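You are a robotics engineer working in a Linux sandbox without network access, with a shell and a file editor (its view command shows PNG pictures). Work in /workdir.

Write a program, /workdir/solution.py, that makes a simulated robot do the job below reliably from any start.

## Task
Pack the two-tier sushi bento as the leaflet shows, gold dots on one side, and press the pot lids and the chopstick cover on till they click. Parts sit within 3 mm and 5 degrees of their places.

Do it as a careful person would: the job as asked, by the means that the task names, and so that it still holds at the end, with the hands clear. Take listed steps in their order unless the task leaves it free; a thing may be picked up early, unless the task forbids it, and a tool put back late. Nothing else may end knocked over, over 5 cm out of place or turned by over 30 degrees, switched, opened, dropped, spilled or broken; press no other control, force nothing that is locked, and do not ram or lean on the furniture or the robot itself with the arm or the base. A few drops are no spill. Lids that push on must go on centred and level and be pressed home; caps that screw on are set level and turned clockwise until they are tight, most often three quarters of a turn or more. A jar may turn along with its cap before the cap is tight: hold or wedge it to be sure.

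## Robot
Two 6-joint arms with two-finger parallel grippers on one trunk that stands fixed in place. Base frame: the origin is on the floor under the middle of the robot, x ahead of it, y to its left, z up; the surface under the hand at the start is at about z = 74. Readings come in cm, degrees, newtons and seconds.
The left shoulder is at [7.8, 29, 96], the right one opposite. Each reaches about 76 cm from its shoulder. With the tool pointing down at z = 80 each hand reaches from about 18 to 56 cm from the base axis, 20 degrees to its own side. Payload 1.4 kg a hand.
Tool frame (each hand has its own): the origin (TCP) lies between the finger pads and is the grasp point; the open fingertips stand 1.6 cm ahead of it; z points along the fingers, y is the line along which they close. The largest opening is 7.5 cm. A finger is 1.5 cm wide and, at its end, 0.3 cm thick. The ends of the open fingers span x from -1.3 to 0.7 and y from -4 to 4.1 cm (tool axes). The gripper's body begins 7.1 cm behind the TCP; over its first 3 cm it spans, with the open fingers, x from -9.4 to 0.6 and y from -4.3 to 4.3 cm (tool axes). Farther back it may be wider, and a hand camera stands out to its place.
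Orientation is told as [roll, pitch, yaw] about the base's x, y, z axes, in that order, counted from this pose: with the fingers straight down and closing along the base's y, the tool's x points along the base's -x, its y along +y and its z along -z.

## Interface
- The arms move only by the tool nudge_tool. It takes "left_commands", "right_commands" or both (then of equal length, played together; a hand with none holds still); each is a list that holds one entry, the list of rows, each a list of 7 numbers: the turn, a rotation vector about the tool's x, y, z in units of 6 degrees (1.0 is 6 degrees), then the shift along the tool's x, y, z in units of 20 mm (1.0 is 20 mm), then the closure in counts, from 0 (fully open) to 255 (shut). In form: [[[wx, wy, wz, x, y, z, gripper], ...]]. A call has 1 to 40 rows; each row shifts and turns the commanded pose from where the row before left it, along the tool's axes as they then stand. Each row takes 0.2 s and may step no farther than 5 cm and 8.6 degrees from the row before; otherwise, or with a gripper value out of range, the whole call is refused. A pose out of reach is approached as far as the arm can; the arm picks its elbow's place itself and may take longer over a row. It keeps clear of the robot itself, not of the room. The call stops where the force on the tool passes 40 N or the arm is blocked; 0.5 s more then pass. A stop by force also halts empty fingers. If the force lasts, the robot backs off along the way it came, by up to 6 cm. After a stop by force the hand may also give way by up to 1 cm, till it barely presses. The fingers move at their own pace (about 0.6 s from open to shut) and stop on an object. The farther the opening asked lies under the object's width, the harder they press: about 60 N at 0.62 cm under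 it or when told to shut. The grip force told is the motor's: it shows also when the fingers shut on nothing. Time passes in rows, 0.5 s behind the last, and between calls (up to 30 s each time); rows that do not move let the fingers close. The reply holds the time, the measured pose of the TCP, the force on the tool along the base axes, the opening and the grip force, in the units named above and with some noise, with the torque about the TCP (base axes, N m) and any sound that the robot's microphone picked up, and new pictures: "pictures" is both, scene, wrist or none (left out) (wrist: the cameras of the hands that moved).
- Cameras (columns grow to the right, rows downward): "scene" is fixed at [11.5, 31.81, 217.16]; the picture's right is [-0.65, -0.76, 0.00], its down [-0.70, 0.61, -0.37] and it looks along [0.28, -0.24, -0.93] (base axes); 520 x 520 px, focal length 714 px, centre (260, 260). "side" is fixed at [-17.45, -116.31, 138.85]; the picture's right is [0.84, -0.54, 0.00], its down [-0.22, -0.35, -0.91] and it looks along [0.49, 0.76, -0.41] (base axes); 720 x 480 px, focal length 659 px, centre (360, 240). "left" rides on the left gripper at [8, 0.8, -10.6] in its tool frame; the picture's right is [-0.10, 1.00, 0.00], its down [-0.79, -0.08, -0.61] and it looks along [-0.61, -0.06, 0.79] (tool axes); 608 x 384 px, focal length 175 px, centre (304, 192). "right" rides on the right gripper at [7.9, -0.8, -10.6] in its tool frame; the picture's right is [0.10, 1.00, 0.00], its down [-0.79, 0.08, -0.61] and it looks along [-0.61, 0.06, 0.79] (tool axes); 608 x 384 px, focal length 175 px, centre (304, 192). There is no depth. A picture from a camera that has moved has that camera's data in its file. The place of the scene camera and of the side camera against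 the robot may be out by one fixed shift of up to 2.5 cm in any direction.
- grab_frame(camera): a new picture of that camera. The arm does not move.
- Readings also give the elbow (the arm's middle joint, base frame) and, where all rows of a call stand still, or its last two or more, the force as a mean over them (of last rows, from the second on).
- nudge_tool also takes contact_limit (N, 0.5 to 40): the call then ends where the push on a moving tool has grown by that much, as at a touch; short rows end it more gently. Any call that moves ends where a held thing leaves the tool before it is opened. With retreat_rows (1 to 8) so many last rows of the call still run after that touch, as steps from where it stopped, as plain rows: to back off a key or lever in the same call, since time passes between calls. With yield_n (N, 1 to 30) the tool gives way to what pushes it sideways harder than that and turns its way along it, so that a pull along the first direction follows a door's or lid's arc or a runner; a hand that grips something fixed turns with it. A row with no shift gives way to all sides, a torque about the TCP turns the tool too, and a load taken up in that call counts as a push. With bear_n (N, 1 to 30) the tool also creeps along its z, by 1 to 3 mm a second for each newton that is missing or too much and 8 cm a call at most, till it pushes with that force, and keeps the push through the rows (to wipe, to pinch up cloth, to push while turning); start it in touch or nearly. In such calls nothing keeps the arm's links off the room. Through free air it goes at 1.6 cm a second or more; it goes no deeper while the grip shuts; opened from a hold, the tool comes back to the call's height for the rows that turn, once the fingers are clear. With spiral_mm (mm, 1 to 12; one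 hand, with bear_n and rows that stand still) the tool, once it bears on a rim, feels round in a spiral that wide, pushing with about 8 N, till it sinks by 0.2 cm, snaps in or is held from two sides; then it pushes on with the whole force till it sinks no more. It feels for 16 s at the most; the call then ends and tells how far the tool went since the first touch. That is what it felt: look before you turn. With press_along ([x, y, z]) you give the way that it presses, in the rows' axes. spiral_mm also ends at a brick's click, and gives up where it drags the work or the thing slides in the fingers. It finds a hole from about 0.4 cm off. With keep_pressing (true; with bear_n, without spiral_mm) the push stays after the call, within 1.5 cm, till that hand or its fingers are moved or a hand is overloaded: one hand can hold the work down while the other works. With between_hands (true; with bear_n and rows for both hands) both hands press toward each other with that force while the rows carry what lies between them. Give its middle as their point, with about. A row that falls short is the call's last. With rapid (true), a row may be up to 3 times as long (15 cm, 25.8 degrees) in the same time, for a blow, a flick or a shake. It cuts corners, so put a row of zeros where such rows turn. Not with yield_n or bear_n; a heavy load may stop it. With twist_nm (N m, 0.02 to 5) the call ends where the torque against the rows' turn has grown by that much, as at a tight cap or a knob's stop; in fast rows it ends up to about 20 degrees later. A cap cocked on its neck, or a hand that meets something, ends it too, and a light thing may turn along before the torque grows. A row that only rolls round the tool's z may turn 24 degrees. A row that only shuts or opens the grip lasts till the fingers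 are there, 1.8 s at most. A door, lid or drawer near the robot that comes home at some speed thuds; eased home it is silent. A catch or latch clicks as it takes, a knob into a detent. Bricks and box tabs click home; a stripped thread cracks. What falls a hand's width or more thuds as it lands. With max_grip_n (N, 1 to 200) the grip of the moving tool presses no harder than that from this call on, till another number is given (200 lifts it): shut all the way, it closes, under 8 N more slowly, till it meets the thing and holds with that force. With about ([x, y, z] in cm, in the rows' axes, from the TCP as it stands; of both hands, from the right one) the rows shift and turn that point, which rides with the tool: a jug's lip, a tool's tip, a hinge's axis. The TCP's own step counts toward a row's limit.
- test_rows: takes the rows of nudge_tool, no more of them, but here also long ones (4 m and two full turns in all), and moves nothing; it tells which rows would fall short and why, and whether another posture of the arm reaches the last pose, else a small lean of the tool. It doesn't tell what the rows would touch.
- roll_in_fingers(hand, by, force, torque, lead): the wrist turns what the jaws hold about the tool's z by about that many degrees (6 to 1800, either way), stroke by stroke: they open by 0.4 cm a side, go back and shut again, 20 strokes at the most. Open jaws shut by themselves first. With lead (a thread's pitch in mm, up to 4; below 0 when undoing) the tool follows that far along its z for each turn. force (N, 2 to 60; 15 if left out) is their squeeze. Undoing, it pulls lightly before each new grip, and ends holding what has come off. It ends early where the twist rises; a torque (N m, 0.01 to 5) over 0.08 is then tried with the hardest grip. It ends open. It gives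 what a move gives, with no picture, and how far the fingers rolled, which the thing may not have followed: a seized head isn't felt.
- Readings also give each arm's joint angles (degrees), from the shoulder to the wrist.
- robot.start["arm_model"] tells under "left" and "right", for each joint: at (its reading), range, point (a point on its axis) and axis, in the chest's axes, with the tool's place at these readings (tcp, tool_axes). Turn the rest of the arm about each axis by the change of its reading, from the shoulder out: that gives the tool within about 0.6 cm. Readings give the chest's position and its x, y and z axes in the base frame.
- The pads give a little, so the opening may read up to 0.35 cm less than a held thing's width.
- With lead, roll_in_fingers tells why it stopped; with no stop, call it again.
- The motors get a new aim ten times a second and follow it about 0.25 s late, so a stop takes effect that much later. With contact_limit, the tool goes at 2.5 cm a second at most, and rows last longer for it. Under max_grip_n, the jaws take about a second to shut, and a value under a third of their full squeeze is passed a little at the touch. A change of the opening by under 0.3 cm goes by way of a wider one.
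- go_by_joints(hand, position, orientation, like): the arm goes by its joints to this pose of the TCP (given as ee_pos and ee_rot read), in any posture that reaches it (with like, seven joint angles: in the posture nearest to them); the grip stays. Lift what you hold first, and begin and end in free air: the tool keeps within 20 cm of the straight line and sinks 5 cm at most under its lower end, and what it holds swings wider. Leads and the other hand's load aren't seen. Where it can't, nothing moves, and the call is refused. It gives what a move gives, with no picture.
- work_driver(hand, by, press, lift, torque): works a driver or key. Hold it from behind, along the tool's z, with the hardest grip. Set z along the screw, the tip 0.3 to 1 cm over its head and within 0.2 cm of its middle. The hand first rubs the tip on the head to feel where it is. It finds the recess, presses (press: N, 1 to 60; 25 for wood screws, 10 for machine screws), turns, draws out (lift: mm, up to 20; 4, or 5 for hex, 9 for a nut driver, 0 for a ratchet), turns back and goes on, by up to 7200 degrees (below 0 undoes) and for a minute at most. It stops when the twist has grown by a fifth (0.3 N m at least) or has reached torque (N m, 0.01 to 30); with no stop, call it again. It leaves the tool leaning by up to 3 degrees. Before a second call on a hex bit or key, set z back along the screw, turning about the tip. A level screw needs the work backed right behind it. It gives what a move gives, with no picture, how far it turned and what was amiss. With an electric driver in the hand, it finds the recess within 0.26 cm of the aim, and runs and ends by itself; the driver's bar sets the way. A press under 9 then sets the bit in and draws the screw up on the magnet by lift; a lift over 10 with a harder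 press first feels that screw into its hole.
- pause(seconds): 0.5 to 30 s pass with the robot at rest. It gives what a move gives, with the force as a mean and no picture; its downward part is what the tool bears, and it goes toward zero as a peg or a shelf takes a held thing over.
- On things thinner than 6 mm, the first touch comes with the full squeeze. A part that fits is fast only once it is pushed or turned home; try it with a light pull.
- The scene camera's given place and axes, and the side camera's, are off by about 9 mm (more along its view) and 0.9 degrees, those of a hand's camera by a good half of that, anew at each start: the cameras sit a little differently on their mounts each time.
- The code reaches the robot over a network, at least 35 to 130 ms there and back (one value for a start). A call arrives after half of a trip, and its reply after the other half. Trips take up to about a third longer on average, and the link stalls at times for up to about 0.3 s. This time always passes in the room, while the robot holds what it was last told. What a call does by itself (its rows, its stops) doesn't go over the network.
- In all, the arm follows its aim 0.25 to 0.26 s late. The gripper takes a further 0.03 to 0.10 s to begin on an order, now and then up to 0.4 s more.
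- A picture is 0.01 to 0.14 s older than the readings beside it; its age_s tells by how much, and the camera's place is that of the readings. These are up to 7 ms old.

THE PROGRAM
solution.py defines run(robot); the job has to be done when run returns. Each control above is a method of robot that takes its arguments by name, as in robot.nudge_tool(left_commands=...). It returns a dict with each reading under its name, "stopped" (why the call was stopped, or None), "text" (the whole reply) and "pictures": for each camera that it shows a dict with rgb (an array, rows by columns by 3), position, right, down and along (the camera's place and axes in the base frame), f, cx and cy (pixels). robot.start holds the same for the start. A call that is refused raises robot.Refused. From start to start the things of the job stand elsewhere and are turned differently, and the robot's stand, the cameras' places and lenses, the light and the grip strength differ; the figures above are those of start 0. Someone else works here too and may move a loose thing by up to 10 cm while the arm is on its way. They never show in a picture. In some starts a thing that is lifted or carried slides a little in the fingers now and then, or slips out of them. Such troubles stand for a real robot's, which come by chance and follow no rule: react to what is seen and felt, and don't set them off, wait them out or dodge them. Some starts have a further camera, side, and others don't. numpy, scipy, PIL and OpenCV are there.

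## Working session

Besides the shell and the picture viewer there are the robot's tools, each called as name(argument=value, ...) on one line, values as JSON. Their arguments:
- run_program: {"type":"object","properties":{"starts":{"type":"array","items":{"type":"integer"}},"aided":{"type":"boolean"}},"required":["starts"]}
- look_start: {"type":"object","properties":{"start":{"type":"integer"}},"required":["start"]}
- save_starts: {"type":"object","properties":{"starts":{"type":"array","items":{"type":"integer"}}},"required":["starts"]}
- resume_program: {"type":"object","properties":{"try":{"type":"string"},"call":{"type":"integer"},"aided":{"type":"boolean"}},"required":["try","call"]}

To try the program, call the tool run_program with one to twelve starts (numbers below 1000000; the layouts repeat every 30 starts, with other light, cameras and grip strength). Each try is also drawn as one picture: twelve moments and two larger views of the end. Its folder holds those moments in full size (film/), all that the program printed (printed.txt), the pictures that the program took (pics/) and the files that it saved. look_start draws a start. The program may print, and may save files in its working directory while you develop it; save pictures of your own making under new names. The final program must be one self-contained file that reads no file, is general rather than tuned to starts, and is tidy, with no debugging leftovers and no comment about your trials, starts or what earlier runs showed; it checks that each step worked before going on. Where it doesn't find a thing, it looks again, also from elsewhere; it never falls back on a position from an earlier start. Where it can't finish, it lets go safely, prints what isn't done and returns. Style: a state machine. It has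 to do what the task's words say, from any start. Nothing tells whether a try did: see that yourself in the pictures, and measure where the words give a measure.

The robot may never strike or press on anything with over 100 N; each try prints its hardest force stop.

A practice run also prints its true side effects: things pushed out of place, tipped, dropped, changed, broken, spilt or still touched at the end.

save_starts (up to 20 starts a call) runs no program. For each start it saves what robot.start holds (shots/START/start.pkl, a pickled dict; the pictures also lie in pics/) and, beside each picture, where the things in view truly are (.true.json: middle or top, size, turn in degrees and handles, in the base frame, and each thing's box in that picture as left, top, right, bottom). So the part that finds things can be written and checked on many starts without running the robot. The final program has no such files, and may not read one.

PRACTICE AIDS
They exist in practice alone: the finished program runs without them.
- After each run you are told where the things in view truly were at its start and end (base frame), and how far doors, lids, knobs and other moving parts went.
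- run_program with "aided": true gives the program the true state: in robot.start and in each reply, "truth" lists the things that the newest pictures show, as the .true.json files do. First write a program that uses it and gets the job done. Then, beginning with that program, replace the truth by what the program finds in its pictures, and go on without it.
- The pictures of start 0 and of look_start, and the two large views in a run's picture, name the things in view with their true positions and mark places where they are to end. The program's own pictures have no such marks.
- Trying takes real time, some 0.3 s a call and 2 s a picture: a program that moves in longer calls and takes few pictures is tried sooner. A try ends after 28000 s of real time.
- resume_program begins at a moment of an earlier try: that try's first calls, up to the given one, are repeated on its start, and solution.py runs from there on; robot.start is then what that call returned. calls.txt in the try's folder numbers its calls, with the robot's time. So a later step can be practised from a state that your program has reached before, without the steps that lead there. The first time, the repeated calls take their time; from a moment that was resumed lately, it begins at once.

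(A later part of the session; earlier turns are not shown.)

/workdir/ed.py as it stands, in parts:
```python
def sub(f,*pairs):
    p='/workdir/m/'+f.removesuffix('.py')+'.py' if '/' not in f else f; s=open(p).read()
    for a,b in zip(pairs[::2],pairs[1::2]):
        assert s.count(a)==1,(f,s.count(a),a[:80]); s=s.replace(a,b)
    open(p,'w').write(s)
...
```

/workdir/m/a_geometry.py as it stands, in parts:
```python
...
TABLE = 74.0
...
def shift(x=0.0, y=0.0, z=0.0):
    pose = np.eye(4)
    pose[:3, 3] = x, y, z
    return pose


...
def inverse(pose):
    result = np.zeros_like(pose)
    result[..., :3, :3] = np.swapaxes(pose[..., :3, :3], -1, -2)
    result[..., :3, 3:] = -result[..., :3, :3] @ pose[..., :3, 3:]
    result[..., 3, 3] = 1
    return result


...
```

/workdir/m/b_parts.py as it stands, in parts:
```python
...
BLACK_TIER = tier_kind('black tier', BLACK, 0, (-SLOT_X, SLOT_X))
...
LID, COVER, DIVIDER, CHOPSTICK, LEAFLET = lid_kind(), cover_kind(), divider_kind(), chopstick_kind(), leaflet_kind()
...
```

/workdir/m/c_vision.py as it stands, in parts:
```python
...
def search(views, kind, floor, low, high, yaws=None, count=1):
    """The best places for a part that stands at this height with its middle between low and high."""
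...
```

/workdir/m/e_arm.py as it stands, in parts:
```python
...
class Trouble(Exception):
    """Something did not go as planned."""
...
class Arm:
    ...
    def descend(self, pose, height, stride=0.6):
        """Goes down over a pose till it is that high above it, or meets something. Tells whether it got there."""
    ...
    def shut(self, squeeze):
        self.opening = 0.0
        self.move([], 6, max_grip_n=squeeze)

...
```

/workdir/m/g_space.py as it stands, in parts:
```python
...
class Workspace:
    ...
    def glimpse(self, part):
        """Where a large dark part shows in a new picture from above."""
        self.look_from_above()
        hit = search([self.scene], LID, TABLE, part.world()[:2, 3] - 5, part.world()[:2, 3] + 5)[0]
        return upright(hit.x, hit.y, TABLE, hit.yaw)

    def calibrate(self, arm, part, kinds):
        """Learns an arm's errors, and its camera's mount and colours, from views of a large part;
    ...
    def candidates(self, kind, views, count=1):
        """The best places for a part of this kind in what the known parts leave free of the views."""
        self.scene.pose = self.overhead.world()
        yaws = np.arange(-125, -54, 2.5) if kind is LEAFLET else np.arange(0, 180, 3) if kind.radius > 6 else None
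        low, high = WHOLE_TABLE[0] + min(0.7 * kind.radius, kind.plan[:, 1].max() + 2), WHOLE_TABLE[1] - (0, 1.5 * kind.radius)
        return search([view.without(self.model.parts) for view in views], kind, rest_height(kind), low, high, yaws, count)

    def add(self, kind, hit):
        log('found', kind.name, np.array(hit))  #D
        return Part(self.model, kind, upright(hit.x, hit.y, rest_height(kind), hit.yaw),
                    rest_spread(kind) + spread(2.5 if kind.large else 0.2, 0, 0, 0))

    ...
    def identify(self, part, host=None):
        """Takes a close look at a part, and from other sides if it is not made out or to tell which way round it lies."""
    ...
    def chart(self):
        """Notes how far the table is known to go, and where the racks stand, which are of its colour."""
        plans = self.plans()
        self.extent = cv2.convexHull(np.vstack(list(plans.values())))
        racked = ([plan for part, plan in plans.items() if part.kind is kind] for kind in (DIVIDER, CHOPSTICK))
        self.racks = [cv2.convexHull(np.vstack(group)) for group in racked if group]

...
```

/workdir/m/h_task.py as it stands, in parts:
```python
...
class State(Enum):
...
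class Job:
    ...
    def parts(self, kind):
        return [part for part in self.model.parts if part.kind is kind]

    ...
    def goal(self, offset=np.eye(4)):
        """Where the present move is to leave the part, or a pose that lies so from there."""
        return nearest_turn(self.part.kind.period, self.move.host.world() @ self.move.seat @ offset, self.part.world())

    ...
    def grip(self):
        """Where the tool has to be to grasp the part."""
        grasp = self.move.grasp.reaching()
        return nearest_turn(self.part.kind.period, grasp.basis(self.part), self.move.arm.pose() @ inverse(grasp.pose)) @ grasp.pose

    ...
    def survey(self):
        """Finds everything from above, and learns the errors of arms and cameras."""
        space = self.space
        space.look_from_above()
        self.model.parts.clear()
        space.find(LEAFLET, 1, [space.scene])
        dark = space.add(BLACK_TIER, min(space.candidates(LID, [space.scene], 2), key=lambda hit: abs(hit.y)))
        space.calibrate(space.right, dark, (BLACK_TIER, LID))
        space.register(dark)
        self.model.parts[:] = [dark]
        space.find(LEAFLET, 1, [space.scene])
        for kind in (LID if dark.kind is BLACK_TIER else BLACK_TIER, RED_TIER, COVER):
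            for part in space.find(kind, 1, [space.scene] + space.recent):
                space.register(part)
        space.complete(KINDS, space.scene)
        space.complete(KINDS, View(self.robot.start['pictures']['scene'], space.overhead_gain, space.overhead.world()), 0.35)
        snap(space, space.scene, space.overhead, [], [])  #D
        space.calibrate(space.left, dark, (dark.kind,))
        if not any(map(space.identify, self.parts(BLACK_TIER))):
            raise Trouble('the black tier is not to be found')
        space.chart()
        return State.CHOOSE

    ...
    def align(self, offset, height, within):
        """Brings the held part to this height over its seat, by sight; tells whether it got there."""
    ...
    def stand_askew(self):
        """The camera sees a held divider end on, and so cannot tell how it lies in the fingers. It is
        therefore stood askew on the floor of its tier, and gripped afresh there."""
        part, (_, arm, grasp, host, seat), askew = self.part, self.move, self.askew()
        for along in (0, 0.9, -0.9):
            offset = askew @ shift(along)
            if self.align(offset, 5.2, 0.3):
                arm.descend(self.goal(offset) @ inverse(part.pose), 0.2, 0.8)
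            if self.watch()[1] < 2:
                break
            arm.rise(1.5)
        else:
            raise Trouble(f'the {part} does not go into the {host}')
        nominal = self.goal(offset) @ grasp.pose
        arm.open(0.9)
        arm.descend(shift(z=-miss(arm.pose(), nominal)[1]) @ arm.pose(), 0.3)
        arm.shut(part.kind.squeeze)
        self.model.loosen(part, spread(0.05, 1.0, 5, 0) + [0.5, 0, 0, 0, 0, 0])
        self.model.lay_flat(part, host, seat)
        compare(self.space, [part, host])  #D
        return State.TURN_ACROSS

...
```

```bash
cd /workdir && cat m/c_vision.py m/f_sight.py
```

```text
# -------------------------------------------------------------------------------------- colours

# For each colour, in a picture balanced to white paper and to the table's brightness: the mean and
# the spread of log brightness, of log red over green and of log green over blue, and how common it is.
COLOURS = {
    'table': (4.65, 0.22, 0.23, 0.35, 0.05, 0.06, 30),
    'sheen': (4.88, 0.12, 0.10, 0.13, 0.04, 0.05, 3),
    'black': (3.60, 0.02, -0.01, 0.45, 0.05, 0.05, 5),
    'glare': (4.50, 0.0, -0.01, 0.35, 0.035, 0.035, 1),
    'red': (4.70, 0.98, 0.12, 0.35, 0.20, 0.09, 4),
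    'chilli': (4.80, 1.10, 0.32, 0.30, 0.10, 0.05, 1.5),
    'pink': (5.00, 0.52, 0.03, 0.25, 0.16, 0.05, 0.5),
    'green': (4.35, -0.27, 0.78, 0.35, 0.09, 0.17, 1),
    'nori': (3.78, -0.01, 0.18, 0.30, 0.08, 0.09, 0.5),
    'rice': (5.18, 0.10, 0.23, 0.16, 0.045, 0.06, 1),
    'cream': (5.25, 0.02, 0.11, 0.20, 0.04, 0.04, 1),
    'white': (5.22, 0.0, 0.0, 0.24, 0.025, 0.025, 5),
    'gold': (4.85, 0.27, 0.92, 0.35, 0.09, 0.22, 0.5),
    'bamboo': (5.15, 0.19, 0.33, 0.20, 0.045, 0.07, 1),
    'carrot': (5.28, 0.50, 0.70, 0.17, 0.12, 0.20, 0.3),
    'avocado': (5.13, -0.21, 0.72, 0.16, 0.08, 0.22, 0.3),
    'cabbage': (5.15, 0.95, -0.66, 0.18, 0.30, 0.24, 0.3),
}
TABLE_LEVEL, SHADES = 85.0, 64


def tones(rgb):
    logs = np.log(rgb + 10.0)
    return np.stack([logs.max(-1), logs[..., 0] - logs[..., 1], logs[..., 1] - logs[..., 2]], -1)


def colour_tables():
    """For each cell of a grid over the square roots of r, g and b: how likely each colour is, and how
    well the cell fits each colour if that may lie in shade."""
    levels = ((np.arange(SHADES) + 0.5) * 18 / SHADES) ** 2
    grid = tones(np.stack(np.meshgrid(levels, levels, levels, indexing='ij'), -1).reshape(-1, 3))
    odds, fits = {}, {}
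    for name, (*mean, light, red, blue, share) in COLOURS.items():
        sigma = np.array([light, red, blue])
        odds[name] = share / sigma.prod() * (1 + (((grid - mean) / sigma) ** 2).sum(1) / 8) ** -5.5
        shade = np.clip(grid[:, :1] - mean[0], -1.1, 0)
        shaded = tones(np.maximum(np.exp(mean[0] - np.array([0, mean[1], mean[1] + mean[2]])
                                         - max(0, -mean[1], -mean[1] - mean[2])) - 10, 0) * np.exp(1.1 * shade))
        fits[name] = np.exp(-(((grid - shaded) / (sigma + [0, 0.03, 0.03])) ** 2).sum(1) / 6).astype(np.float32)
    total = sum(odds.values()) + 0.5
    return {name: (value / total).astype(np.float32) for name, value in odds.items()}, fits


COLOUR_ODDS, COLOUR_FITS = colour_tables()


def colour_gain(pictures):
    """The gains that make a camera show white things grey and the table at its usual brightness."""
    pixels = np.vstack([cv2.blur(picture['rgb'], (3, 3))[::3, ::3].reshape(-1, 3) for picture in pictures])
    pixels = pixels[pixels.max(1) < 245].astype(np.float32)
    cast, bins = np.log((pixels[:, :2] + 1) / (pixels[:, 1:] + 1)), np.arange(-0.12, 0.2, 0.005)
    counts = np.histogram2d(*cast.T, bins, weights=pixels[:, 1] ** 4)[0]
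    red, blue = bins[list(np.unravel_index(cv2.GaussianBlur(counts, (0, 0), 2).argmax(), counts.shape))] + 0.0025
    gain = np.exp([-red, 0, blue])
    table = np.abs(tones(pixels * gain)[:, 1:] - COLOURS['table'][1:3]).max(1) < 0.06
    return (gain * TABLE_LEVEL / np.median(pixels[table & (pixels[:, 1] > 30), 1])).astype(np.float32)


def balanced(rgb, gain):
    """The picture with these gains; a channel that is overexposed is at least as bright as the others."""
    result = rgb.astype(np.float32) * gain
    return np.where(rgb > 248, result.max(2, keepdims=True), result)


def sample(image, pixels, outside=0.0):
    pixels = np.clip(pixels, -1000, 5000).astype(np.float32)
    return cv2.remap(image, pixels[..., 0], pixels[..., 1], cv2.INTER_LINEAR, borderValue=outside)


class View:
    """A picture. pose is where its camera was; clear is 1 where the gripper is not in the way."""

    def __init__(self, picture, gain, pose):
        self.paint(cv2.GaussianBlur(balanced(picture['rgb'], gain), (0, 0), 0.5))
        self.focal = picture['f']
        self.centre = np.array([picture['cx'], picture['cy']]) - 0.5
        self.pose = pose
        self.clear = np.zeros(self.rgb.shape[:2], np.float32)
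        self.clear[2:-2, 2:-2] = 1

    def paint(self, rgb):
        shade = np.minimum(np.sqrt(rgb) * (SHADES / 18), SHADES - 1).astype(np.int32)
        self.rgb, self.maps = rgb, {}
        self.cell = (shade[..., 0] * SHADES + shade[..., 1]) * SHADES + shade[..., 2]

    def evened(self):
        """The view with more light where the table shows dim."""
        view, rgb = copy.copy(self), self.rgb[::4, ::4]
        level = rgb[..., 1] / TABLE_LEVEL
        table = np.float32((np.abs(tones(rgb)[..., 1:] - COLOURS['table'][1:3]).max(2) < 0.08) & (level < 1.3))
        weight, total = (cv2.GaussianBlur(image, (0, 0), 6) + 0.05 for image in (table, table * level))
        view.paint(self.rgb * cv2.resize(np.clip(weight / total, 1, 1.6), self.clear.shape[::-1])[..., None])
        return view

    def shows(self, colours):
        """How likely each pixel is to have one of the colours."""
        if colours not in self.maps:
            self.maps[colours] = sum(COLOUR_ODDS[name][self.cell] for name in colours)
            if colours == WOOD:
                self.maps[colours] *= self.stands_out()
        return self.maps[colours]

    def may_show(self, colours):
        """Like shows, but also for the colours in shade."""
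        if ('shaded', colours) not in self.maps:
            fits = [0.6 * COLOUR_FITS[name][self.cell] for name in colours if name in COLOUR_FITS]
            self.maps['shaded', colours] = np.max(fits + [self.shows(colours)], 0)
        return self.maps['shaded', colours]

    def yellowness(self):
        return np.log(np.clip(self.rgb @ np.float32([0.5, 1, -0.5]), 0, None) + 10)

    def stands_out(self):
        """How much yellower and lighter than its surroundings a narrow thing is at each pixel."""
        window = np.ones((27, 27) if self.focal < 400 else (11, 11), np.uint8)
        return np.clip(cv2.morphologyEx(self.yellowness(), cv2.MORPH_TOPHAT, window) * 5 - 0.5, 0, 1)

    def pixels(self, points):
        """The pixels of points given in the camera's frame."""
        return points[..., :2] / np.maximum(points[..., 2:], 1e-3) * self.focal + self.centre

    def project(self, points):
        return self.pixels(place(inverse(self.pose), points))

    def without(self, parts):
        """The view with these parts hidden."""
        view = copy.copy(self)
        view.clear = self.clear.copy()
        for part in parts:
            view.hide(place(part.world(), part.kind.body.corners), 4 if part.kind is LEAFLET else 0)
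        return view

    def hide(self, points, grow):
        """Marks the hull of these points as hidden, as far as it lies before the camera."""
        points = place(inverse(self.pose), points)
        if points[:, 2].max() > 2:
            self.cover(np.c_[points[:, :2], np.maximum(points[:, 2], 1)], grow)

    def cover(self, points, grow):
        """Marks the hull of these points, given in the camera's frame, as hidden."""
        hull = cv2.convexHull(np.clip(self.pixels(points), -3000, 3000).round().astype(np.int32))
        cv2.fillConvexPoly(self.clear, hull, 0)
        cv2.polylines(self.clear, [hull], True, 0, 2 * grow + 1)


# ------------------------------------------------------------------------------ fitting outlines

Fit = namedtuple('Fit', 'step information seen share')
EDGE_NOISE = 0.6


def outline_points(view, outline, relative):
    """Points along a silhouette, a few pixels apart, and for each the way along it, outside on its right."""
    eye = inverse(relative)[:3, 3]
    edges = outline.solid.silhouette(eye)
    height = edges[:, :, 2].mean(1)
    sight = eye - outline.solid.centre
    faces = outline.facing is None or sight @ outline.facing > 0.2 * norm(sight)
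    edges = edges[(height >= outline.low) & (height <= outline.high) & faces]
    start, along = edges[:, 0], edges[:, 1] - edges[:, 0]
    across = np.cross(start - eye, along)
    spans = norm(across) / (norm(start - eye) * norm(start + along - eye)) * view.focal
    marks = np.r_[0, np.cumsum(spans)]
    at = np.arange(1.0, marks[-1], max(2.5, marks[-1] / 160))
    k = np.searchsorted(marks, at) - 1
    side = np.sign(((start - outline.solid.centre) * across).sum(1))
    return start[k] + along[k] * ((at - marks[k]) / spans[k])[:, None], along[k] * side[k, None]


def find_edges(view, colours, pixels, normals, reach):
    """Along each normal, how far off the colours end, and how sure that is. With no colours, any edge will do."""
    offsets = np.arange(-reach - 2.5, reach + 2.6, 0.5)
    lines = pixels[:, None] + normals[:, None] * offsets[:, None]
    rgb = sample(view.rgb, lines)
    change = rgb[:, 7:-3] - rgb[:, 3:-7]
    if colours in (BLACK, RED):
        change -= 0.75 * change.mean(2, keepdims=True)
    slope, offsets = norm(change), offsets[5:-5]
    peak = slope >= cv2.dilate(slope, np.ones((1, 3), np.uint8))
    sure = peak * slope / (slope + 10)
    if colours:
        inside, outside = (cv2.blur(sample(image, lines), (3, 1)) for image in (view.may_show(colours), view.shows(colours)))
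        sure *= np.clip(1.5 * inside[:, 1:-9], 0, 1) * (1 - 0.8 * outside[:, 9:-1])
    sure *= cv2.erode(sample(view.clear, lines), np.ones((1, 7), np.uint8))[:, 5:-5] > 0.99
    best = (sure * np.exp(-0.5 * (offsets / reach) ** 2)).argmax(1)
    rows = np.arange(len(best))
    weight = np.clip(slope - 0.6 * slope[rows, best, None], 0, None) + 1e-6
    weight *= np.abs(offsets - offsets[best, None]) <= 1.5
    return (weight * offsets).sum(1) / weight.sum(1), np.clip(3 * sure[rows, best] - 0.3, 0, 1)


def pixel_jacobian(view, relative, points, normals):
    """How far each point moves along its normal for a step of the part in its own axes."""
    seen = place(relative, points)
    gradient = np.c_[normals, -(normals * seen[:, :2]).sum(1) / seen[:, 2]] * view.focal / seen[:, 2:]
    gradient = gradient @ relative[:3, :3]
    return np.c_[gradient, np.cross(points, gradient)]


def fit_outlines(view, contours, relative, prior, start, reaches):
    """Moves a part, from relative @ pose_of(start) in the camera's frame, till its outlines lie on the
    picture's edges. contours(pose) gives each visible outline with its points and directions;
    prior is the covariance of the step. The edges of one outline may share a small bias."""
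    step, stiffness = start, np.linalg.inv(prior)
    for reach in reaches:
        pose, found = relative @ pose_of(step), []
        for outline, points, along in contours(pose):
            pixels = view.pixels(place(pose, points))
            keep = (place(pose, points)[:, 2] > 2) & (sample(view.clear, pixels[None])[0] > 0.99)
            if keep.sum() < 3:
                continue
            points, pixels = points[keep], pixels[keep]
            normals = np.cross(place(pose, points), along[keep] @ pose[:3, :3].T)[:, :2]
            normals /= norm(normals)[:, None]
            offset, sure = find_edges(view, outline.colours, pixels, normals, reach)
            angle = np.arctan2(normals[:, 1], normals[:, 0])[:, None]
            bias = np.c_[np.cos(angle * [0, 1, 2]), np.sin(angle * [1, 2])] * outline.bias
            found.append((points, normals, pixels + normals * offset[:, None], sure, bias))
        if not found:
            return Fit(step, np.zeros((6, 6)), 0, 0.0)
        for scale in (reach / 2, reach / 3, reach / 4):
            pose = relative @ pose_of(step)
            information, pull, hits = np.zeros((6, 6)), np.zeros(6), []
            for points, normals, targets, sure, bias in found:
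                miss = ((targets - view.pixels(place(pose, points))) * normals).sum(1)
                weight = sure / (1 + (miss / max(scale, 0.7)) ** 2) ** 2 / EDGE_NOISE ** 2
                columns = np.c_[pixel_jacobian(view, pose, points, normals), miss]
                shared = (bias.T * weight) @ columns
                sums = (columns.T * weight) @ columns - shared.T @ np.linalg.solve(
                    (bias.T * weight) @ bias + np.eye(5), shared)
                information += sums[:6, :6]
                pull += sums[:6, 6]
                hits.append(sure * (np.abs(miss) < 1 + bias[0, 0]))
            step = step_of(pose_of(step) @ pose_of(np.linalg.solve(information + stiffness, pull - stiffness @ step)))
    hits = np.concatenate(hits)
    return Fit(step, information, len(hits), hits.mean())


# ------------------------------------------------------------------------------ searching the table

Hit = namedtuple('Hit', 'score x y yaw')


def ground_map(views, colours, heights, xs, ys):
    """For a grid over the table, how much each cell shows the colours at all these heights, and
    whether it was seen; the views count the more the finer they are."""
    total, weights = 0.0, 1e-9
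    for view in views:
        member, weight = 1.0, 1.0
        for z in heights:
            origin = place(inverse(view.pose), np.array([[0, 0, z]]))[0].astype(np.float32)
            axes = view.pose[:3, :3].astype(np.float32)
            points = origin + xs[None, :, None] * axes[0] + ys[:, None, None] * axes[1]
            pixels = view.pixels(points)
            member = np.minimum(member, sample(view.shows(colours), pixels))
            weight = np.minimum(weight, sample(view.clear, pixels))
        weight = weight * view.focal ** 2 * (view.pose[2, 3] - z) / norm(points) ** 3
        total, weights = total + member * weight, weights + weight
    seen = np.minimum(weights / 8, 1)
    return (total / weights * seen).astype(np.float32), seen.astype(np.float32)


def stencil(patch, yaw, cell, half):
    """A patch, turned, as a filter on the grid."""
    mask = np.zeros((2 * half + 1, 2 * half + 1), np.uint8).repeat(4, 0).repeat(4, 1)
    for polygon, value in ((patch.area, 255), (patch.hole, 0)):
        if polygon is not None:
            corners = (polygon @ turn('z', yaw)[:2, :2].T / cell + half) * 4 + 1.5
            cv2.fillPoly(mask, [(corners * 16).round().astype(np.int32)], value, shift=4)
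    mask = cv2.resize(mask.astype(np.float32), None, fx=0.25, fy=0.25, interpolation=cv2.INTER_AREA)
    return mask / mask.sum()


def search(views, kind, floor, low, high, yaws=None, count=1):
    """The best places for a part that stands at this height with its middle between low and high."""
    views = [view.evened() if kind in MAKI.values() else view for view in views]
    size = max(norm(patch.area).max() for patch in kind.patches)
    cell = 0.45 if size > 10 else 0.22
    half = math.ceil(size / cell) + 1
    xs, ys = (np.arange(a - half * cell, b + (half + 1) * cell, cell, np.float32) for a, b in zip(low, high))
    maps = [ground_map(views, patch.colours, [floor + z for z in patch.heights], xs, ys) for patch in kind.patches]
    if yaws is None:
        yaws = np.arange(0, kind.period or 1, 50 / size)
    best, best_yaw = 0.0, 0.0
    for yaw in yaws:
        score = 1.0
        for patch, (member, seen) in zip(kind.patches, maps):
            mask = stencil(patch, yaw, cell, half)
            member, seen = (cv2.matchTemplate(image, mask, cv2.TM_CCORR) for image in (member, seen))
            agreement = (member if patch.wanted else seen - member) + patch.credit * np.maximum(0.6 - seen, 0)
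            score = score * np.maximum(agreement / np.maximum(seen, 0.6), 0) ** patch.weight
        best, best_yaw = np.maximum(score, best), np.where(score > best, yaw, best_yaw)
    hits = []
    for _ in range(count):
        row, column = np.unravel_index(best.argmax(), best.shape)
        hits.append(Hit(float(best[row, column]), float(xs[column + half]), float(ys[row + half]), best_yaw[row, column]))
        taken = rounded(kind.plan, 1.0) @ turn('z', hits[-1].yaw)[:2, :2].T / cell + (column, row)
        cv2.fillPoly(best, [taken.round().astype(np.int32)], 0)
    return hits


# ------------------------------------------------------------------------- keeping track by sight

def rest_spread(kind):
    """How well the pose of a part is known that was found lying about; food may lie on a mat or on its edge."""
    if kind in FOOD:
        return spread(0.5, 0.3, 4 if kind is ROLL else 8, 8)
    if kind in (DIVIDER, CHOPSTICK):
        return spread(0.5, 0.1, 1.5, 4) * [1, 1, 1, 3 if kind is DIVIDER else 1, 1, 1]
    return spread(0.5, 0.03, 0.2, 4)


def rest_height(kind):
    return TABLE + {DIVIDER: 0.4, CHOPSTICK: 1.2}.get(kind, 0.3 if kind in FOOD else 0.0)


def measure(model, view, camera, part, members=None):
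    """Fits the outlines of a part, or of some that move with it, and tells how surprising the result is."""
    relative, _, prior = model.relation(part, camera)
    doubt = math.sqrt(np.trace(prior[:3, :3]) / 2)
    blur = doubt * view.focal / norm(relative[:3, 3])
    starts, view.pose, pose = [np.zeros(6)], camera.world(), part.world()
    if blur > 4 and lean_of(pose) < 25:
        turned = min(3 * math.sqrt(prior[5, 5]) / DEG, part.kind.period / 2)
        yaws = yaw_of(pose) + np.linspace(-turned, turned, 1 + 2 * int(turned * part.kind.radius / 40))
        rivals = [other for other in model.parts if other.kind is part.kind and other is not part]
        reach = min([3 * doubt] + [norm(other.world()[:2, 3] - pose[:2, 3]) / 2 for other in rivals])
        hit = search([view], part.kind, pose[2, 3], pose[:2, 3] - reach, pose[:2, 3] + reach,
                     yaws if len(yaws) > 1 else [yaw_of(pose)])[0]
        if hit.score > 0.25:
            found = upright(hit.x, hit.y, pose[2, 3], hit.yaw) @ turn('z', -yaw_of(pose)) @ shift(*-pose[:3, 3]) @ pose
            starts.append(step_of(inverse(pose) @ found))
    if doubt > 1 and isinstance(part.parent, Tool):
        starts += [step_of(inverse(pose) @ shift(z=-slip) @ pose) for slip in (0.7, 1.4)]
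    if part.kind is DIVIDER and prior[0, 0] > 0.1:
        starts += [np.r_[along, np.zeros(5)] for along in (-1.2, -0.6, 0.6, 1.2)]
    fits = [model.fit(view, camera, part, members or [part], start, (9, 6, 4, 3, 2) if blur > 2 else (5, 3, 2))
            for start in starts]
    fit = max(fits, key=lambda fit: fit.share * math.sqrt(fit.seen))
    surprise = fit.step @ np.linalg.solve(prior, fit.step)
    log('    match', part, fit.seen, '%.2f' % fit.share, 'chi %.0f' % surprise, 'blur %.1f' % blur, fit.step * [1, 1, 1, 57, 57, 57])  #D
    return fit, surprise


def match(model, view, camera, part, least=0.5, most=25, members=None):
    """Corrects the model by a part's outlines in a view, if at least this share of them is found, with at
    most this surprise. Tells whether that is so, or gives None if too little of them is in sight."""
    fit, surprise = measure(model, view, camera, part, members)
    if fit.seen < 15:
        return None
    if fit.share < least or surprise > most:
        return False
    model.absorb(part, camera, fit)
    read_mark(model, view, camera, part)
    return True


def follow(model, view, camera, part, sizes=(0.4, 1.5, 4.0), least=0.6):
    """Finds a part again that has been pushed, with all that rides on it, or has slid in the fingers."""
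    held, members = isinstance(part.parent, Tool), part.family()
    top = max(members, key=lambda each: (each.kind.large, each.world()[2, 3])) if part.kind.large else part
    for size in sizes:
        covariance = model.covariance.copy()
        lean = (0, 2) if part.kind.large and not held else (4 if part.kind is ROLL else 15, 15)
        lean = min(10 * size, lean[part.parent is not None])
        model.loosen(part, spread(size, size if held else 0.3 if lean else 0, lean, 25 * size / part.kind.radius))
        if match(model, view, camera, top, least + 0.03 * size, members=members):
            return True
        model.covariance = covariance
    return False


def track(model, view, camera, part):
    """Like match, but allows that the part, or the stack that it belongs to, has moved."""
    result = match(model, view, camera, part)
    if result is False and part.base() is not part and follow(model, view, camera, part.base()):
        result = match(model, view, camera, part)
    return follow(model, view, camera, part) if result is False else result


def track_held(model, view, camera, part):
    """Like track, for a part in the camera's own hand: the same sight again tells nothing new."""
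    covariance = model.covariance.copy()
    model.loosen(part, spread(0.03, 0.1, 1.0, 0.6))
    fit, surprise = measure(model, view, camera, part)
    relative = inverse(camera.world()) @ part.world()
    before, after = (place(pose, part.kind.body.corners) for pose in (relative, relative @ pose_of(fit.step)))
    moved = np.median(norm(view.pixels(after) - view.pixels(before)))
    found = fit.seen >= 15 and fit.share > 0.5 and surprise < 25
    if found and moved > 0.5:
        model.absorb(part, camera, fit)
    else:
        model.covariance = covariance
    if found:
        read_mark(model, view, camera, part)
        return True
    return None if fit.seen < 15 else follow(model, view, camera, part, (0.4, 1.5))


def notice(model, view, camera, part):
    """Uses a part that happens to be in sight, but only where its outlines are plain."""
    fit, surprise = measure(model, view, camera, part)
    if fit.seen >= 15 and fit.share > 0.75:
        if surprise < 10:
            model.absorb(part, camera, fit)
            read_mark(model, view, camera, part)
        else:
            follow(model, view, camera, part, (0.4,), 0.75)


def read_mark(model, view, camera, part):
    """Gathers evidence on which way round a part lies, and turns it in the model if need be."""
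    view.pose = camera.world()
    if part.kind.mark:
        part.facing += mark_shown(model, view, part, 0) - mark_shown(model, view, part, 180)
    elif part.kind is CHOPSTICK:
        part.facing += read_ends(model, view, camera, part)
    if part.facing < 0:
        part.spin(180)
        part.facing *= -1


def mark_shown(model, view, part, angle):
    """From 1 if the mark shows where the part, so turned, would have it, to -1 if it does not; 0 if that is not in sight."""
    mark, pose = part.kind.mark, part.world() @ turn('z', angle)
    points = place(pose, mark.points)
    sight, pixels = view.pose[:3, 3] - points.mean(0), view.project(points)[None]
    sharp = sight @ pose[:3, :3] @ mark.facing / norm(sight) ** 2 * view.focal > 3
    if sharp and sample(view.clear, pixels).min() > 0.99 and model.visible(part, view.pose[:3, 3], points).all():
        return np.clip(sample(view.shows(mark.colours), pixels).mean() * 3 - 1, -1, 1)
    return 0.0


def read_ends(model, view, camera, part):
    """Finds the ends of a chopstick from its width along its line. Tells how sure it is that the tip
    is where the model has it: from 1 to -1."""
    along, across, shifts = np.arange(-130, 131) / 10, np.arange(-17, 18) / 20, np.arange(-35, 36) / 10
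    points = place(part.world(), np.stack(np.broadcast_arrays(along[:, None], across, 0.45), -1))
    pixels = view.project(points)
    seen = (sample(view.clear, pixels).min(1) > 0.99) & model.visible(part, view.pose[:3, 3], points[:, 17] + 0.15 * UP)
    seen &= norm(pixels[:, -1] - pixels[:, 0]) > 10
    light = np.exp(cv2.blur(sample(view.yellowness(), pixels), (1, 3)))
    ground = np.where(across < 0, light[:, :5].mean(1, keepdims=True), light[:, -5:].mean(1, keepdims=True))
    peak = light[:, 14:21].max(1, keepdims=True)
    ridge = (peak > 1.12 * ground).all(1)
    seen &= ridge | (peak < 1.12 * ground).all(1)
    body = ridge & seen & (np.abs(along) < 6)
    if body.sum() < 20:
        return 0.0
    width = ridge * np.clip((light - ground) / np.maximum(peak - ground, 1), 0, 1)[:, 5:-5].sum(1)
    shapes = np.interp(np.array([1, -1])[:, None, None] * (along - shifts[:, None]), (-8.5, 5.6, 8.5), (1, 1, 0.5), 0, 0)
    costs = np.minimum(np.abs(width / np.median(width[body]) - shapes), 0.5) @ seen / 10
    sense, best = np.unravel_index(costs.argmin(), costs.shape)
    log('    ends', sense, shifts[best], '%.2f %.2f %.2f/%.2f' % (*costs.min(1), costs[:, np.abs(shifts - shifts[best]) > 0.55].min(), seen.sum() / 110))  #D
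    if costs[:, np.abs(shifts - shifts[best]) > 0.55].min() < costs.min() + 0.15 or costs.min() > seen.sum() / 110:
        return 0.0
    if abs(shifts[best]) > 0.25:
        model.loosen(part, np.r_[2 * abs(shifts[best]), np.zeros(5)])
        model.absorb(part, camera, Fit(np.r_[shifts[best], np.zeros(5)], np.diag([25.0, 0, 0, 0, 0, 0]), 0, 0))
    return np.clip((costs[1].min() - costs[0].min()) * 3, -1, 1)


def rolled(view, roll):
    """Which way along its x a roll has rolled off its underside, or 0. Its orange streak belongs on
    top, a little to one side as seen from the streak's broad end."""
    angles, along = np.arange(-48, 49, 3), np.arange(-15, 16) / 5
    x, z = 1.68 * np.sin(angles * DEG)[:, None], 1.5 + 1.48 * np.cos(angles * DEG)[:, None]
    tone = tones(sample(view.rgb, view.project(place(roll.world(), np.stack(np.broadcast_arrays(x, along, z), -1)))))
    orange = np.clip(8 * np.minimum(tone[..., 1] - 0.12, tone[..., 2] - 0.3), 0, 1)
    if orange.mean() < 0.04:
        return 0
    angle = np.average(angles, weights=orange.sum(1)) - 8 * np.sign(orange.sum(0) @ along)
    log('  streak %.2f %.1f %.2f' % (orange.mean(), angle, orange.sum(0) @ along / orange.sum()))  #D
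    return int(np.sign(angle)) if abs(angle) > 11 else 0
```

```bash
cd /workdir && cat dev.py | head -80; ls runs/035_start46/ | grep pkl | tr '\n' ' '; grep -n "TROUBLE" runs/035_start46/log.txt | head; cat ed.py
```

```text
# ---- development only
import pickle, time, os
np.set_printoptions(suppress=True, linewidth=220, precision=2)
DEV = dict(n=0, calls=0, file=None, replies=[], t0=time.time(), snap=True, truth={})
def log(*a):
    if DEV['file'] is None: DEV['file'] = open('log.txt', 'w')
    print('%4d' % DEV['calls'], *a, file=DEV['file'], flush=True)
TNAME = {'black tier': 'black bento tier', 'red tier': 'red bento tier', 'divider': 'bento divider', 'lid': 'bento lid', 'chilli pot': 'chilli sauce pot', 'peanut pot': 'peanut sauce pot'}
def true_pose(p):
    c = [t for t in DEV['truth'] if t['name'] == TNAME.get(p.kind.name, p.kind.name)]
    if not c: return None
    m = place(p.world(), np.array([[0, 0, p.kind.height / 2]]))[0]
    t = min(c, key=lambda t: norm(np.array(t['centre']) - m))
    return t, m
def compare(space, wanted):
    if not DEV['truth']: return
    e = []
    for p in wanted:
        r = true_pose(p)
        if r: e.append((p, r[1] - r[0]['centre'], wrap(yaw_of(p.world()) - r[0]['yaw'], p.kind.period or 1e-6), lean_of(p.world()), r[0]['tilt']))
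    for p, d, y, l, t in e: log('    TRUTH', p, d, 'yaw %.1f lean %.1f/%d' % (y, l, t), *(['rel', d - e[1][1]] if len(e) > 1 and p is e[0][0] else []))
def snap(space, view, camera, wanted, results):
    DEV['n'] += 1
    log('  snap', DEV['n'], [str(p) for p in wanted], results)
    compare(space, wanted)
    if not DEV['snap']: return
    s = 2; model = space.model; view.pose = camera.world()
    im = cv2.resize((255 * (np.clip(view.rgb, 0, 255) / 255) ** .8).astype(np.uint8), None, fx=s, fy=s, interpolation=cv2.INTER_CUBIC)
    for p in model.parts:
        rel = inverse(view.pose) @ p.world()
        if view.focal < 400 and norm(rel[:3, 3]) > 45: continue
        for o in p.kind.outlines or [Outline(p.kind.blocks[0], ())]:
            P, A = outline_points(view, o, rel)
            if len(P) < 3: continue
            P = P[model.visible(p, view.pose[:3, 3], place(p.world(), P))]; X = place(rel, P)
            for u in np.clip((view.pixels(X[X[:, 2] > 2]) + .5) * s - .5, -9999, 9999): cv2.circle(im, (int(u[0] * 16), int(u[1] * 16)), 8, (0, 255, 255), -1, cv2.LINE_AA, 4)
    cv2.putText(im, '%d c%d %s %s' % (DEV['n'], DEV['calls'], [str(p) for p in wanted], results), (4, 24), 0, .8, (255, 255, 0), 2)
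    cv2.imwrite('s%03d.jpg' % DEV['n'], im[..., ::-1], [cv2.IMWRITE_JPEG_QUALITY, 82])
class Recorder:
    def __init__(s, robot): s.robot = robot; s.Refused = robot.Refused; s.start = robot.start; s.keep('start', {}, robot.start)
    def keep(s, name, args, o):
        o['call'] = DEV['calls']
        for p in (o.get('pictures') or {}).values(): p['call'] = DEV['calls']
        DEV['replies'].append((name, args, dict(o, pictures={c: dict(p, rgb=None) for c, p in (o.get('pictures') or {}).items()})))
        if o.get('truth'): DEV['truth'] = o['truth']['things'] if isinstance(o['truth'], dict) else o['truth']
        extra = [l for l in o['text'].split('\n') if l.split(':')[0] not in o and 'joints allow' not in l and 'pics/' not in l and 'picture' not in l[:30]] if name != 'start' else []
        odd = {k: v for k, v in o.items() if k not in s.start and k not in ('truth', 'taken', 'call', 'stops so far') and 'mean force' not in k and 'joints allow' not in k}
        if extra or o['stopped'] or odd: log('REPLY', o['stopped'], extra, odd)
    def __getattr__(s, name):
        def call(**args):
            DEV['calls'] += 1; o = getattr(s.robot, name)(**args); s.keep(name, args, o); return o
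        return call
import sys, types, traceback, io
ALL_KINDS = {k.name: k for k in [BLACK_TIER, RED_TIER, LID, COVER, DIVIDER, CHOPSTICK, LEAFLET, ROLL, BALL, CHILLI_POT, PEANUT_POT, POT_LID, *MAKI.values()]}
class Keeper(pickle.Pickler):
    def persistent_id(s, o):
        if isinstance(o, Kind): return 'K' + o.name
        if isinstance(o, Recorder): return 'R'
        if isinstance(o, type) and globals().get(o.__name__) is o and o.__module__ == Part.__module__: return 'C' + o.__name__
class Loader(pickle.Unpickler):
    def persistent_load(s, i): return ALL_KINDS[i[1:]] if i[0] == 'K' else DEV['robot'] if i == 'R' else globals()[i[1:]]
View.__getstate__ = lambda s: dict(s.__dict__, maps={})
Workspace.__getstate__ = lambda s: dict(s.__dict__, recent=[], scene=None)
Arm.__getstate__ = lambda s: dict(s.__dict__, reply=dict(s.reply, pictures=None))
def checkpoint(job, state):
    log('STATE', state.name, len(job.placed), job.part, 'real %.0f' % (time.time() - DEV['t0']))
    if state.name != 'SURVEY':
        with open('k%04d_%s.pkl' % (DEV['calls'], state.name), 'wb') as f: Keeper(f).dump((job, state.name, DEV['calls']))
    return hook(job, state) if 'hook' in globals() else state
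DEV['events'] = []; DEV['parts'] = []
def coded(o):
    if isinstance(o, Part): return ('P', [n for n in o.model.nodes if isinstance(n, Part)].index(o))
    if isinstance(o, Arm): return ('A', o.side)
    if isinstance(o, Kind): return ('K', o.name)
    if isinstance(o, (Hit, Grasp)): return (type(o).__name__, tuple(o))
    if isinstance(o, dict): return ('pic' if 'rgb' in o else 'reply', o['call'])
    if isinstance(o, (list, tuple)): return ('L', [coded(x) for x in o])
    return ('V', o)
events.pkl k0046_CHOOSE.pkl k0046_LOCATE.pkl k0049_APPROACH.pkl k0049_PLAN.pkl k0061_GRASP.pkl k0070_CARRY.pkl k0072_STAND_ASKEW.pkl k0086_TURN_ACROSS.pkl k0093_SET_DOWN.pkl k0106_RELEASE.pkl k0111_CHECK.pkl k0113_CHOOSE.pkl k0113_LOCATE.pkl k0116_APPROACH.pkl k0116_PLAN.pkl k0130_GRASP.pkl k0135_CARRY.pkl k0137_STAND_ASKEW.pkl k0151_TURN_ACROSS.pkl k0161_SET_DOWN.pkl k0294_RECOVER.pkl k0301_CARRY.pkl k0302_STAND_ASKEW.pkl k0337_RECOVER.pkl k0344_CARRY.pkl k0345_STAND_ASKEW.pkl k0381_RECOVER.pkl k0388_CARRY.pkl k0389_STAND_ASKEW.pkl k0426_RECOVER.pkl k0432_CARRY.pkl k0433_STAND_ASKEW.pkl k0469_RECOVER.pkl k0475_CARRY.pkl k0476_STAND_ASKEW.pkl k0513_RECOVER.pkl k0519_CARRY.pkl k0520_STAND_ASKEW.pkl k0556_RECOVER.pkl k0562_CARRY.pkl k0563_STAND_ASKEW.pkl k0595_RECOVER.pkl k0601_CARRY.pkl k0602_STAND_ASKEW.pkl k0636_PUT_BACK.pkl k0638_FINISH.pkl replies.pkl 991: 294 TROUBLE the divider does not go in
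1136: 337 TROUBLE the divider does not go into the black tier
1284: 381 TROUBLE the divider does not go into the black tier
1441: 426 TROUBLE the divider does not go into the black tier
1599: 469 TROUBLE the divider does not go into the black tier
1761: 513 TROUBLE the divider does not go into the black tier
1926: 556 TROUBLE the divider does not go into the black tier
2084: 595 TROUBLE the divider does not go into the black tier
2241: 636 TROUBLE the divider does not go into the black tier
2245: 638 TROUBLE the right hand is held back
def sub(f,*pairs):
    p='/workdir/m/'+f.removesuffix('.py')+'.py' if '/' not in f else f; s=open(p).read()
    for a,b in zip(pairs[::2],pairs[1::2]):
        assert s.count(a)==1,(f,s.count(a),a[:80]); s=s.replace(a,b)
    open(p,'w').write(s)
def between(f,a,b,new):
    p='/workdir/m/'+f.removesuffix('.py')+'.py'; s=open(p).read(); assert s.count(a)==1,(f,a); i=s.index(a); j=s.index(b,i+1) if b else len(s); open(p,'w').write(s[:i]+new+s[j:])
```

```bash
cd /workdir && sed -n 80,140p dev.py; sed -n 1040,1085p runs/035_start46/log.txt | grep -v match | cut -c1-170
```

```text
    return ('V', o)
def recorded(name):
    f = getattr(Workspace, name)
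    def g(s, *a):
        if name != 'drop' or sys._getframe(1).f_code.co_name != 'let_go': DEV['events'].append((DEV['calls'], name, [coded(x) for x in a]))
        return f(s, *a)
    setattr(Workspace, name, g)
for name in ('observe', 'learn', 'add', 'register', 'lose', 'take_hold', 'let_go', 'drop'): recorded(name)
_run = run
def run(robot):
    DEV['robot'] = rec = Recorder(robot)
    try:
        if 'RESUME' in globals():
            job, name, DEV['calls'] = Loader(open(RESUME, 'rb')).load()
            job.space.scene = View(dict(rgb=np.zeros((520, 520, 3)), f=700, cx=260, cy=260), 1, np.eye(4))
            job.run(State[name])
        else: _run(rec)
    except Exception:
        log(traceback.format_exc()); print('CRASH', traceback.format_exc()[-200:])
    finally:
        log('real time', time.time() - DEV['t0'], 'cpu', time.process_time())
        if DEV['snap'] is True: pickle.dump(DEV['replies'], open('replies.pkl', 'wb')); pickle.dump(DEV['events'], open('events.pkl', 'wb'))
 308     descend 3.19 aside 0.02 held 0.02 0.51 [-1.6, -0.5, 2.8]
 309     descend 3.06 aside 0.11 held 0.13 1.20 [-3.6, -2.6, 5.5]
 311   snap 79 ['divider', 'black tier'] [None, True]
 311     TRUTH divider [0.87 0.51 1.39] yaw -1.0 lean 0.4/19 rel [0.81 0.49 1.38]
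 311     TRUTH black tier [0.06 0.03 0.01] yaw 0.6 lean 0.2/0
 312     rise [ 0.17 -0.    0.76]
 313     rise [-0.02  0.01  1.47]
 314   snap 80 ['divider', 'black tier'] [True, True]
 314     TRUTH divider [0.94 0.48 1.45] yaw -1.1 lean 0.5/18 rel [0.88 0.45 1.44]
 314     TRUTH black tier [0.05 0.03 0.01] yaw 0.7 lean 0.2/0
 314   align 5.20: 0.78 4.78 0.5
 314     settle [ 0.93  0.04 -0.05 -0.15 -0.51 -0.06] [ 0.34 -0.02  0.42]
 315     settle [ 0.1  -0.13  0.    0.02  0.27  0.02] [ 0.2   0.04 -0.1 ]
 316   snap 81 ['divider', 'black tier'] [True, True]
 316     TRUTH divider [0.88 0.57 1.46] yaw -0.4 lean 0.3/19 rel [0.82 0.53 1.44]
 316     TRUTH black tier [0.06 0.03 0.01] yaw 0.7 lean 0.2/0
 316   align 5.20: 0.30 5.19 0.3
 316     settle [ 0.1  -0.26 -0.08  0.09  0.25 -0.  ] [ 0.2   0.04 -0.1 ]
 317     settle [-0.07 -0.02  0.09 -0.02 -0.07 -0.05] [0.28 0.1  0.02]
 318     descend 4.40 aside 0.07 held 0.19 0.08 [0.4, 0.2, 0.6]
 319     descend 3.51 aside 0.08 held 0.07 -0.08 [-0.9, -0.8, 1.3]
 320     descend 3.26 aside 0.05 held 0.03 0.54 [-2.0, -0.6, 3.2]
 321     descend 3.05 aside 0.04 held 0.06 1.14 [-3.0, -0.8, 6.5]
```

```bash
cd /workdir && cat > /tmp/e1.py <<'EOF'
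from ed import *
sub('h_task', """        dark = space.add(BLACK_TIER, min(space.candidates(LID, [space.scene], 2), key=lambda hit: abs(hit.y)))
""", """        dark = space.add(BLACK_TIER, space.candidates(BLACK_TIER, [space.scene], 3)[len(self.troubles[0]) // 2 % 3])
""", """        space.calibrate(space.left, dark, (dark.kind,))
        if not any(map(space.identify, self.parts(BLACK_TIER))):
            raise Trouble('the black tier is not to be found')
""", """        if not any(map(space.identify, self.parts(BLACK_TIER))):
            raise Trouble('the black tier is not to be found')
        space.calibrate(space.left, self.parts(BLACK_TIER)[0], (BLACK_TIER,))
""", """        for along in (0, 0.9, -0.9):
            offset = askew @ shift(along)
            if self.align(offset, 5.2, 0.3):
                arm.descend(self.goal(offset) @ inverse(part.pose), 0.2, 0.8)
""", """        for along, light in ((0, False), (0.9, False), (-0.9, False), (0, True)):
            offset = askew @ shift(along)
            if self.align(offset, 5.2, 0.3):
                tool = self.goal(offset) @ inverse(part.pose)
                if not arm.descend(tool, 0.2, 0.8) and light:
                    arm.shut(3)
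                    arm.descend(tool, 0.2, 0.8)
                    arm.shut(part.kind.squeeze)
""", """therefore stood askew on the floor of its tier, and gripped afresh there.\"\"\"""", """therefore stood askew on the floor of its tier, and gripped afresh there. One that hangs
        with an end low is let swing level in a light grip.\"\"\"""")
sub('g_space', "search([self.scene], LID, TABLE,", "search([self.scene], part.kind, TABLE,")
sub('f_sight', "if hit.score > 0.25:", "if hit.score > (0.15 if part.kind.large else 0.25):")
EOF
python /tmp/e1.py; grep -n "def nearest_arm" -A3 m/g_space.py; cat x_skip.py | head -20; cat build.py
```

```text
135:    def nearest_arm(self, point):
136-        return min(self.arms, key=lambda arm: norm(point[:2] - arm.foot))
137-
138-    def look_from_above(self):


def hook(job, state):
    if state.name == 'CHOOSE' and not any(job.placed):
        for i in range(8): job.placed[i] = True
    if state.name == 'FINISH' and not all(job.placed) and not any(a.held for a in job.space.arms) and not job.step.kind.large:
        log('SKIP', job.step.kind.name); job.placed[job.index] = job.part or True
        return State.CHOOSE
    return state
import glob,sys,re
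src=''.join(open(f).read() for f in sorted(glob.glob('/workdir/m/*.py')))
if sys.argv[1:2]==['final']:
    src=''.join(l for l in src.splitlines(True) if not l.rstrip().endswith('#D'))
else:
    src+=''.join('\n'+open(f).read() for f in sys.argv[1:])+open('/workdir/dev.py').read()
open('/workdir/solution.py','w').write(src); compile(src,'s','exec'); print(len(src.splitlines()),'lines')
```

```bash
cd /workdir && cat > /tmp/e1.py <<'EOF'
from ed import *
sub('h_task', """        if not any(map(space.identify, self.parts(BLACK_TIER))):
            raise Trouble('the black tier is not to be found')
        space.calibrate(space.left, self.parts(BLACK_TIER)[0], (BLACK_TIER,))
        space.chart()
        return State.CHOOSE
""", """        for tier in self.parts(BLACK_TIER):
            space.calibrate(space.left, tier, (BLACK_TIER,))
            if space.identify(tier):
                space.chart()
                return State.CHOOSE
        raise Trouble('the black tier is not to be found')
""")
EOF
python /tmp/e1.py; cp -r m bak/m_1325; cat > x_r.py <<'EOF'

RESUME = '/workdir/runs/035_start46/k0302_STAND_ASKEW.pkl'
def hook(job, state):
    if state.name in ('CHOOSE', 'RECOVER'): return State.FINISH
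    return state
EOF
grep -n "RESUME" *.py | grep -v solution | head -5; python build.py x_r.py; ls runs | tail -3
```

```text
dev.py:92:        if 'RESUME' in globals():
dev.py:93:            job, name, DEV['calls'] = Loader(open(RESUME, 'rb')).load()
x_r.py:2:RESUME = '/workdir/runs/035_start46/k0302_STAND_ASKEW.pkl'
2634 lines
035_start49
035_start58
035_start59
```

resume_program(try="035_start46", call=302, aided=true)

```text
start 46: the program ran to its end; ended at 613 s after 76 calls; force stops 0; side effects: none; picture: runs/037_start46/film.png
truly, at the start (base frame, cm): black bento tier middle [50.8, -19.5, 76.1], turned -88.0 degrees; red bento tier middle [61.3, -42.9, 76.4], turned -95.0 degrees; bento divider middle [39.9, 20.3, 75.9], turned -91.0 degrees; bento divider middle [43.1, 20.3, 75.9], turned -91.0 degrees; bento divider middle [46.3, 20.2, 75.9], turned -91.0 degrees; carrot maki middle [50.6, 12.6, 75.7], turned 171.0 degrees; carrot maki middle [32.4, 5.8, 75.3], turned 42.0 degrees; avocado maki middle [35.3, -4.8, 75.3], turned -120.0 degrees; avocado maki middle [61.1, 11.7, 75.9], turned -98.0 degrees; cabbage maki middle [48.4, -5.2, 75.3], turned 7.0 degrees; cabbage maki middle [76.3, 19.7, 75.3], turned -64.0 degrees; rice paper roll middle [60.3, 4.9, 76.1], turned -91.0 degrees; rice ball middle [41.4, 5.8, 75.6], turned -1.0 degrees; peanut sauce pot middle [33.1, -52.1, 75.1], turned 93.0 degrees; chilli sauce pot middle [58.5, -66.0, 75.1], turned 38.0 degrees; bento lid middle [44.3, -44.3, 75.2], turned -96.0 degrees
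truly, at the end (base frame, cm): black bento tier middle [51.0, -19.7, 76.1], turned -89.0 degrees; red bento tier middle [61.3, -42.9, 76.4], turned -95.0 degrees; bento divider middle [39.8, 20.3, 75.9], turned -91.0 degrees; bento divider middle [51.0, -16.4, 75.9], turned -179.0 degrees; bento divider middle [51.1, -22.8, 75.9], turned -179.0 degrees; carrot maki middle [50.6, 12.6, 75.7], turned 171.0 degrees; carrot maki middle [32.4, 5.8, 75.3], turned 42.0 degrees; avocado maki middle [35.3, -4.8, 75.3], turned -120.0 degrees; avocado maki middle [61.1, 11.7, 75.9], turned -98.0 degrees; cabbage maki middle [48.4, -5.2, 75.3], turned 7.0 degrees; cabbage maki middle [76.3, 19.7, 75.3], turned -64.0 degrees; rice paper roll middle [60.3, 4.9, 76.1], turned -91.0 degrees; rice ball middle [41.4, 5.8, 75.6], turned -1.0 degrees; peanut sauce pot middle [33.1, -52.1, 75.1], turned 93.0 degrees; chilli sauce pot middle [58.5, -66.0, 75.1], turned 38.0 degrees; bento lid middle [44.3, -44.3, 75.2], turned -96.0 degrees
Not done: carrot maki, carrot maki, avocado maki, avocado maki, cabbage maki, cabbage maki, red tier, divider, chilli pot, peanut pot, pot lid, pot lid, rice paper roll, rice ball, lid, chopstick, chopstick, chopstick cover
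Because the divider does not go in
```

```bash
cd /workdir; grep -E "STATE|TRUTH divider|TROUBLE" runs/037_start46/log.txt | cut -c1-120 | tail -22; python build.py
```

```text
 311     TRUTH divider [0.9  0.58 1.46] yaw -0.7 lean 0.4/19 rel [0.84 0.55 1.45]
 314     TRUTH divider [0.9  0.52 1.39] yaw -0.7 lean 0.6/18 rel [0.84 0.5  1.38]
 316     TRUTH divider [0.92 0.6  1.4 ] yaw -0.2 lean 0.1/19 rel [0.85 0.59 1.39]
 322     TRUTH divider [0.91 0.53 1.43] yaw -0.5 lean 0.6/18 rel [0.85 0.51 1.42]
 325     TRUTH divider [0.92 0.48 1.46] yaw -0.5 lean 0.2/19 rel [0.85 0.45 1.44]
 328     TRUTH divider [0.9  0.52 1.4 ] yaw -0.7 lean 0.2/19 rel [0.82 0.49 1.39]
 335     TRUTH divider [0.9  0.49 1.42] yaw -0.3 lean 1.8/17 rel [0.81 0.46 1.41]
 338     TRUTH divider [0.92 0.55 1.47] yaw -0.4 lean 1.4/17 rel [0.83 0.53 1.45]
 351     TRUTH divider [0.48 0.27 0.25] yaw -0.8 lean 0.2/1 rel [0.5  0.22 0.23]
 353     TRUTH divider [ 0.5   0.25 -0.03] yaw -0.8 lean 0.2/0 rel [ 0.52  0.2  -0.04]
 353 STATE TURN_ACROSS 20 divider real 410
 355     TRUTH divider [0.31 0.14 0.03] yaw -0.4 lean 0.4/0 rel [0.3  0.08 0.01]
 357     TRUTH divider [0.23 0.09 0.  ] yaw -0.3 lean 0.2/0 rel [ 0.23  0.04 -0.02]
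 359     TRUTH divider [ 0.36  0.07 -0.05] yaw -0.4 lean 0.3/0 rel [ 0.37  0.01 -0.07]
 359 STATE SET_DOWN 20 divider real 420
 360     TRUTH divider [ 0.37  0.08 -0.06] yaw -0.4 lean 0.3/0 rel [ 0.39  0.02 -0.08]
 370     TRUTH divider [ 0.3  -0.01 -0.06] yaw 0.2 lean 0.3/0 rel [ 0.37 -0.07 -0.08]
 370 STATE RELEASE 20 divider real 434
 375 STATE CHECK 20 divider real 439
 377     TRUTH divider [ 0.23 -0.1   0.02] yaw 1.4 lean 1.6/0
 377     TRUTH divider [-0.12 -0.12  0.07] yaw 1.5 lean 0.3/0 rel [-0.08 -0.2   0.05]
 377 STATE CHOOSE 20 divider real 443
2628 lines
```

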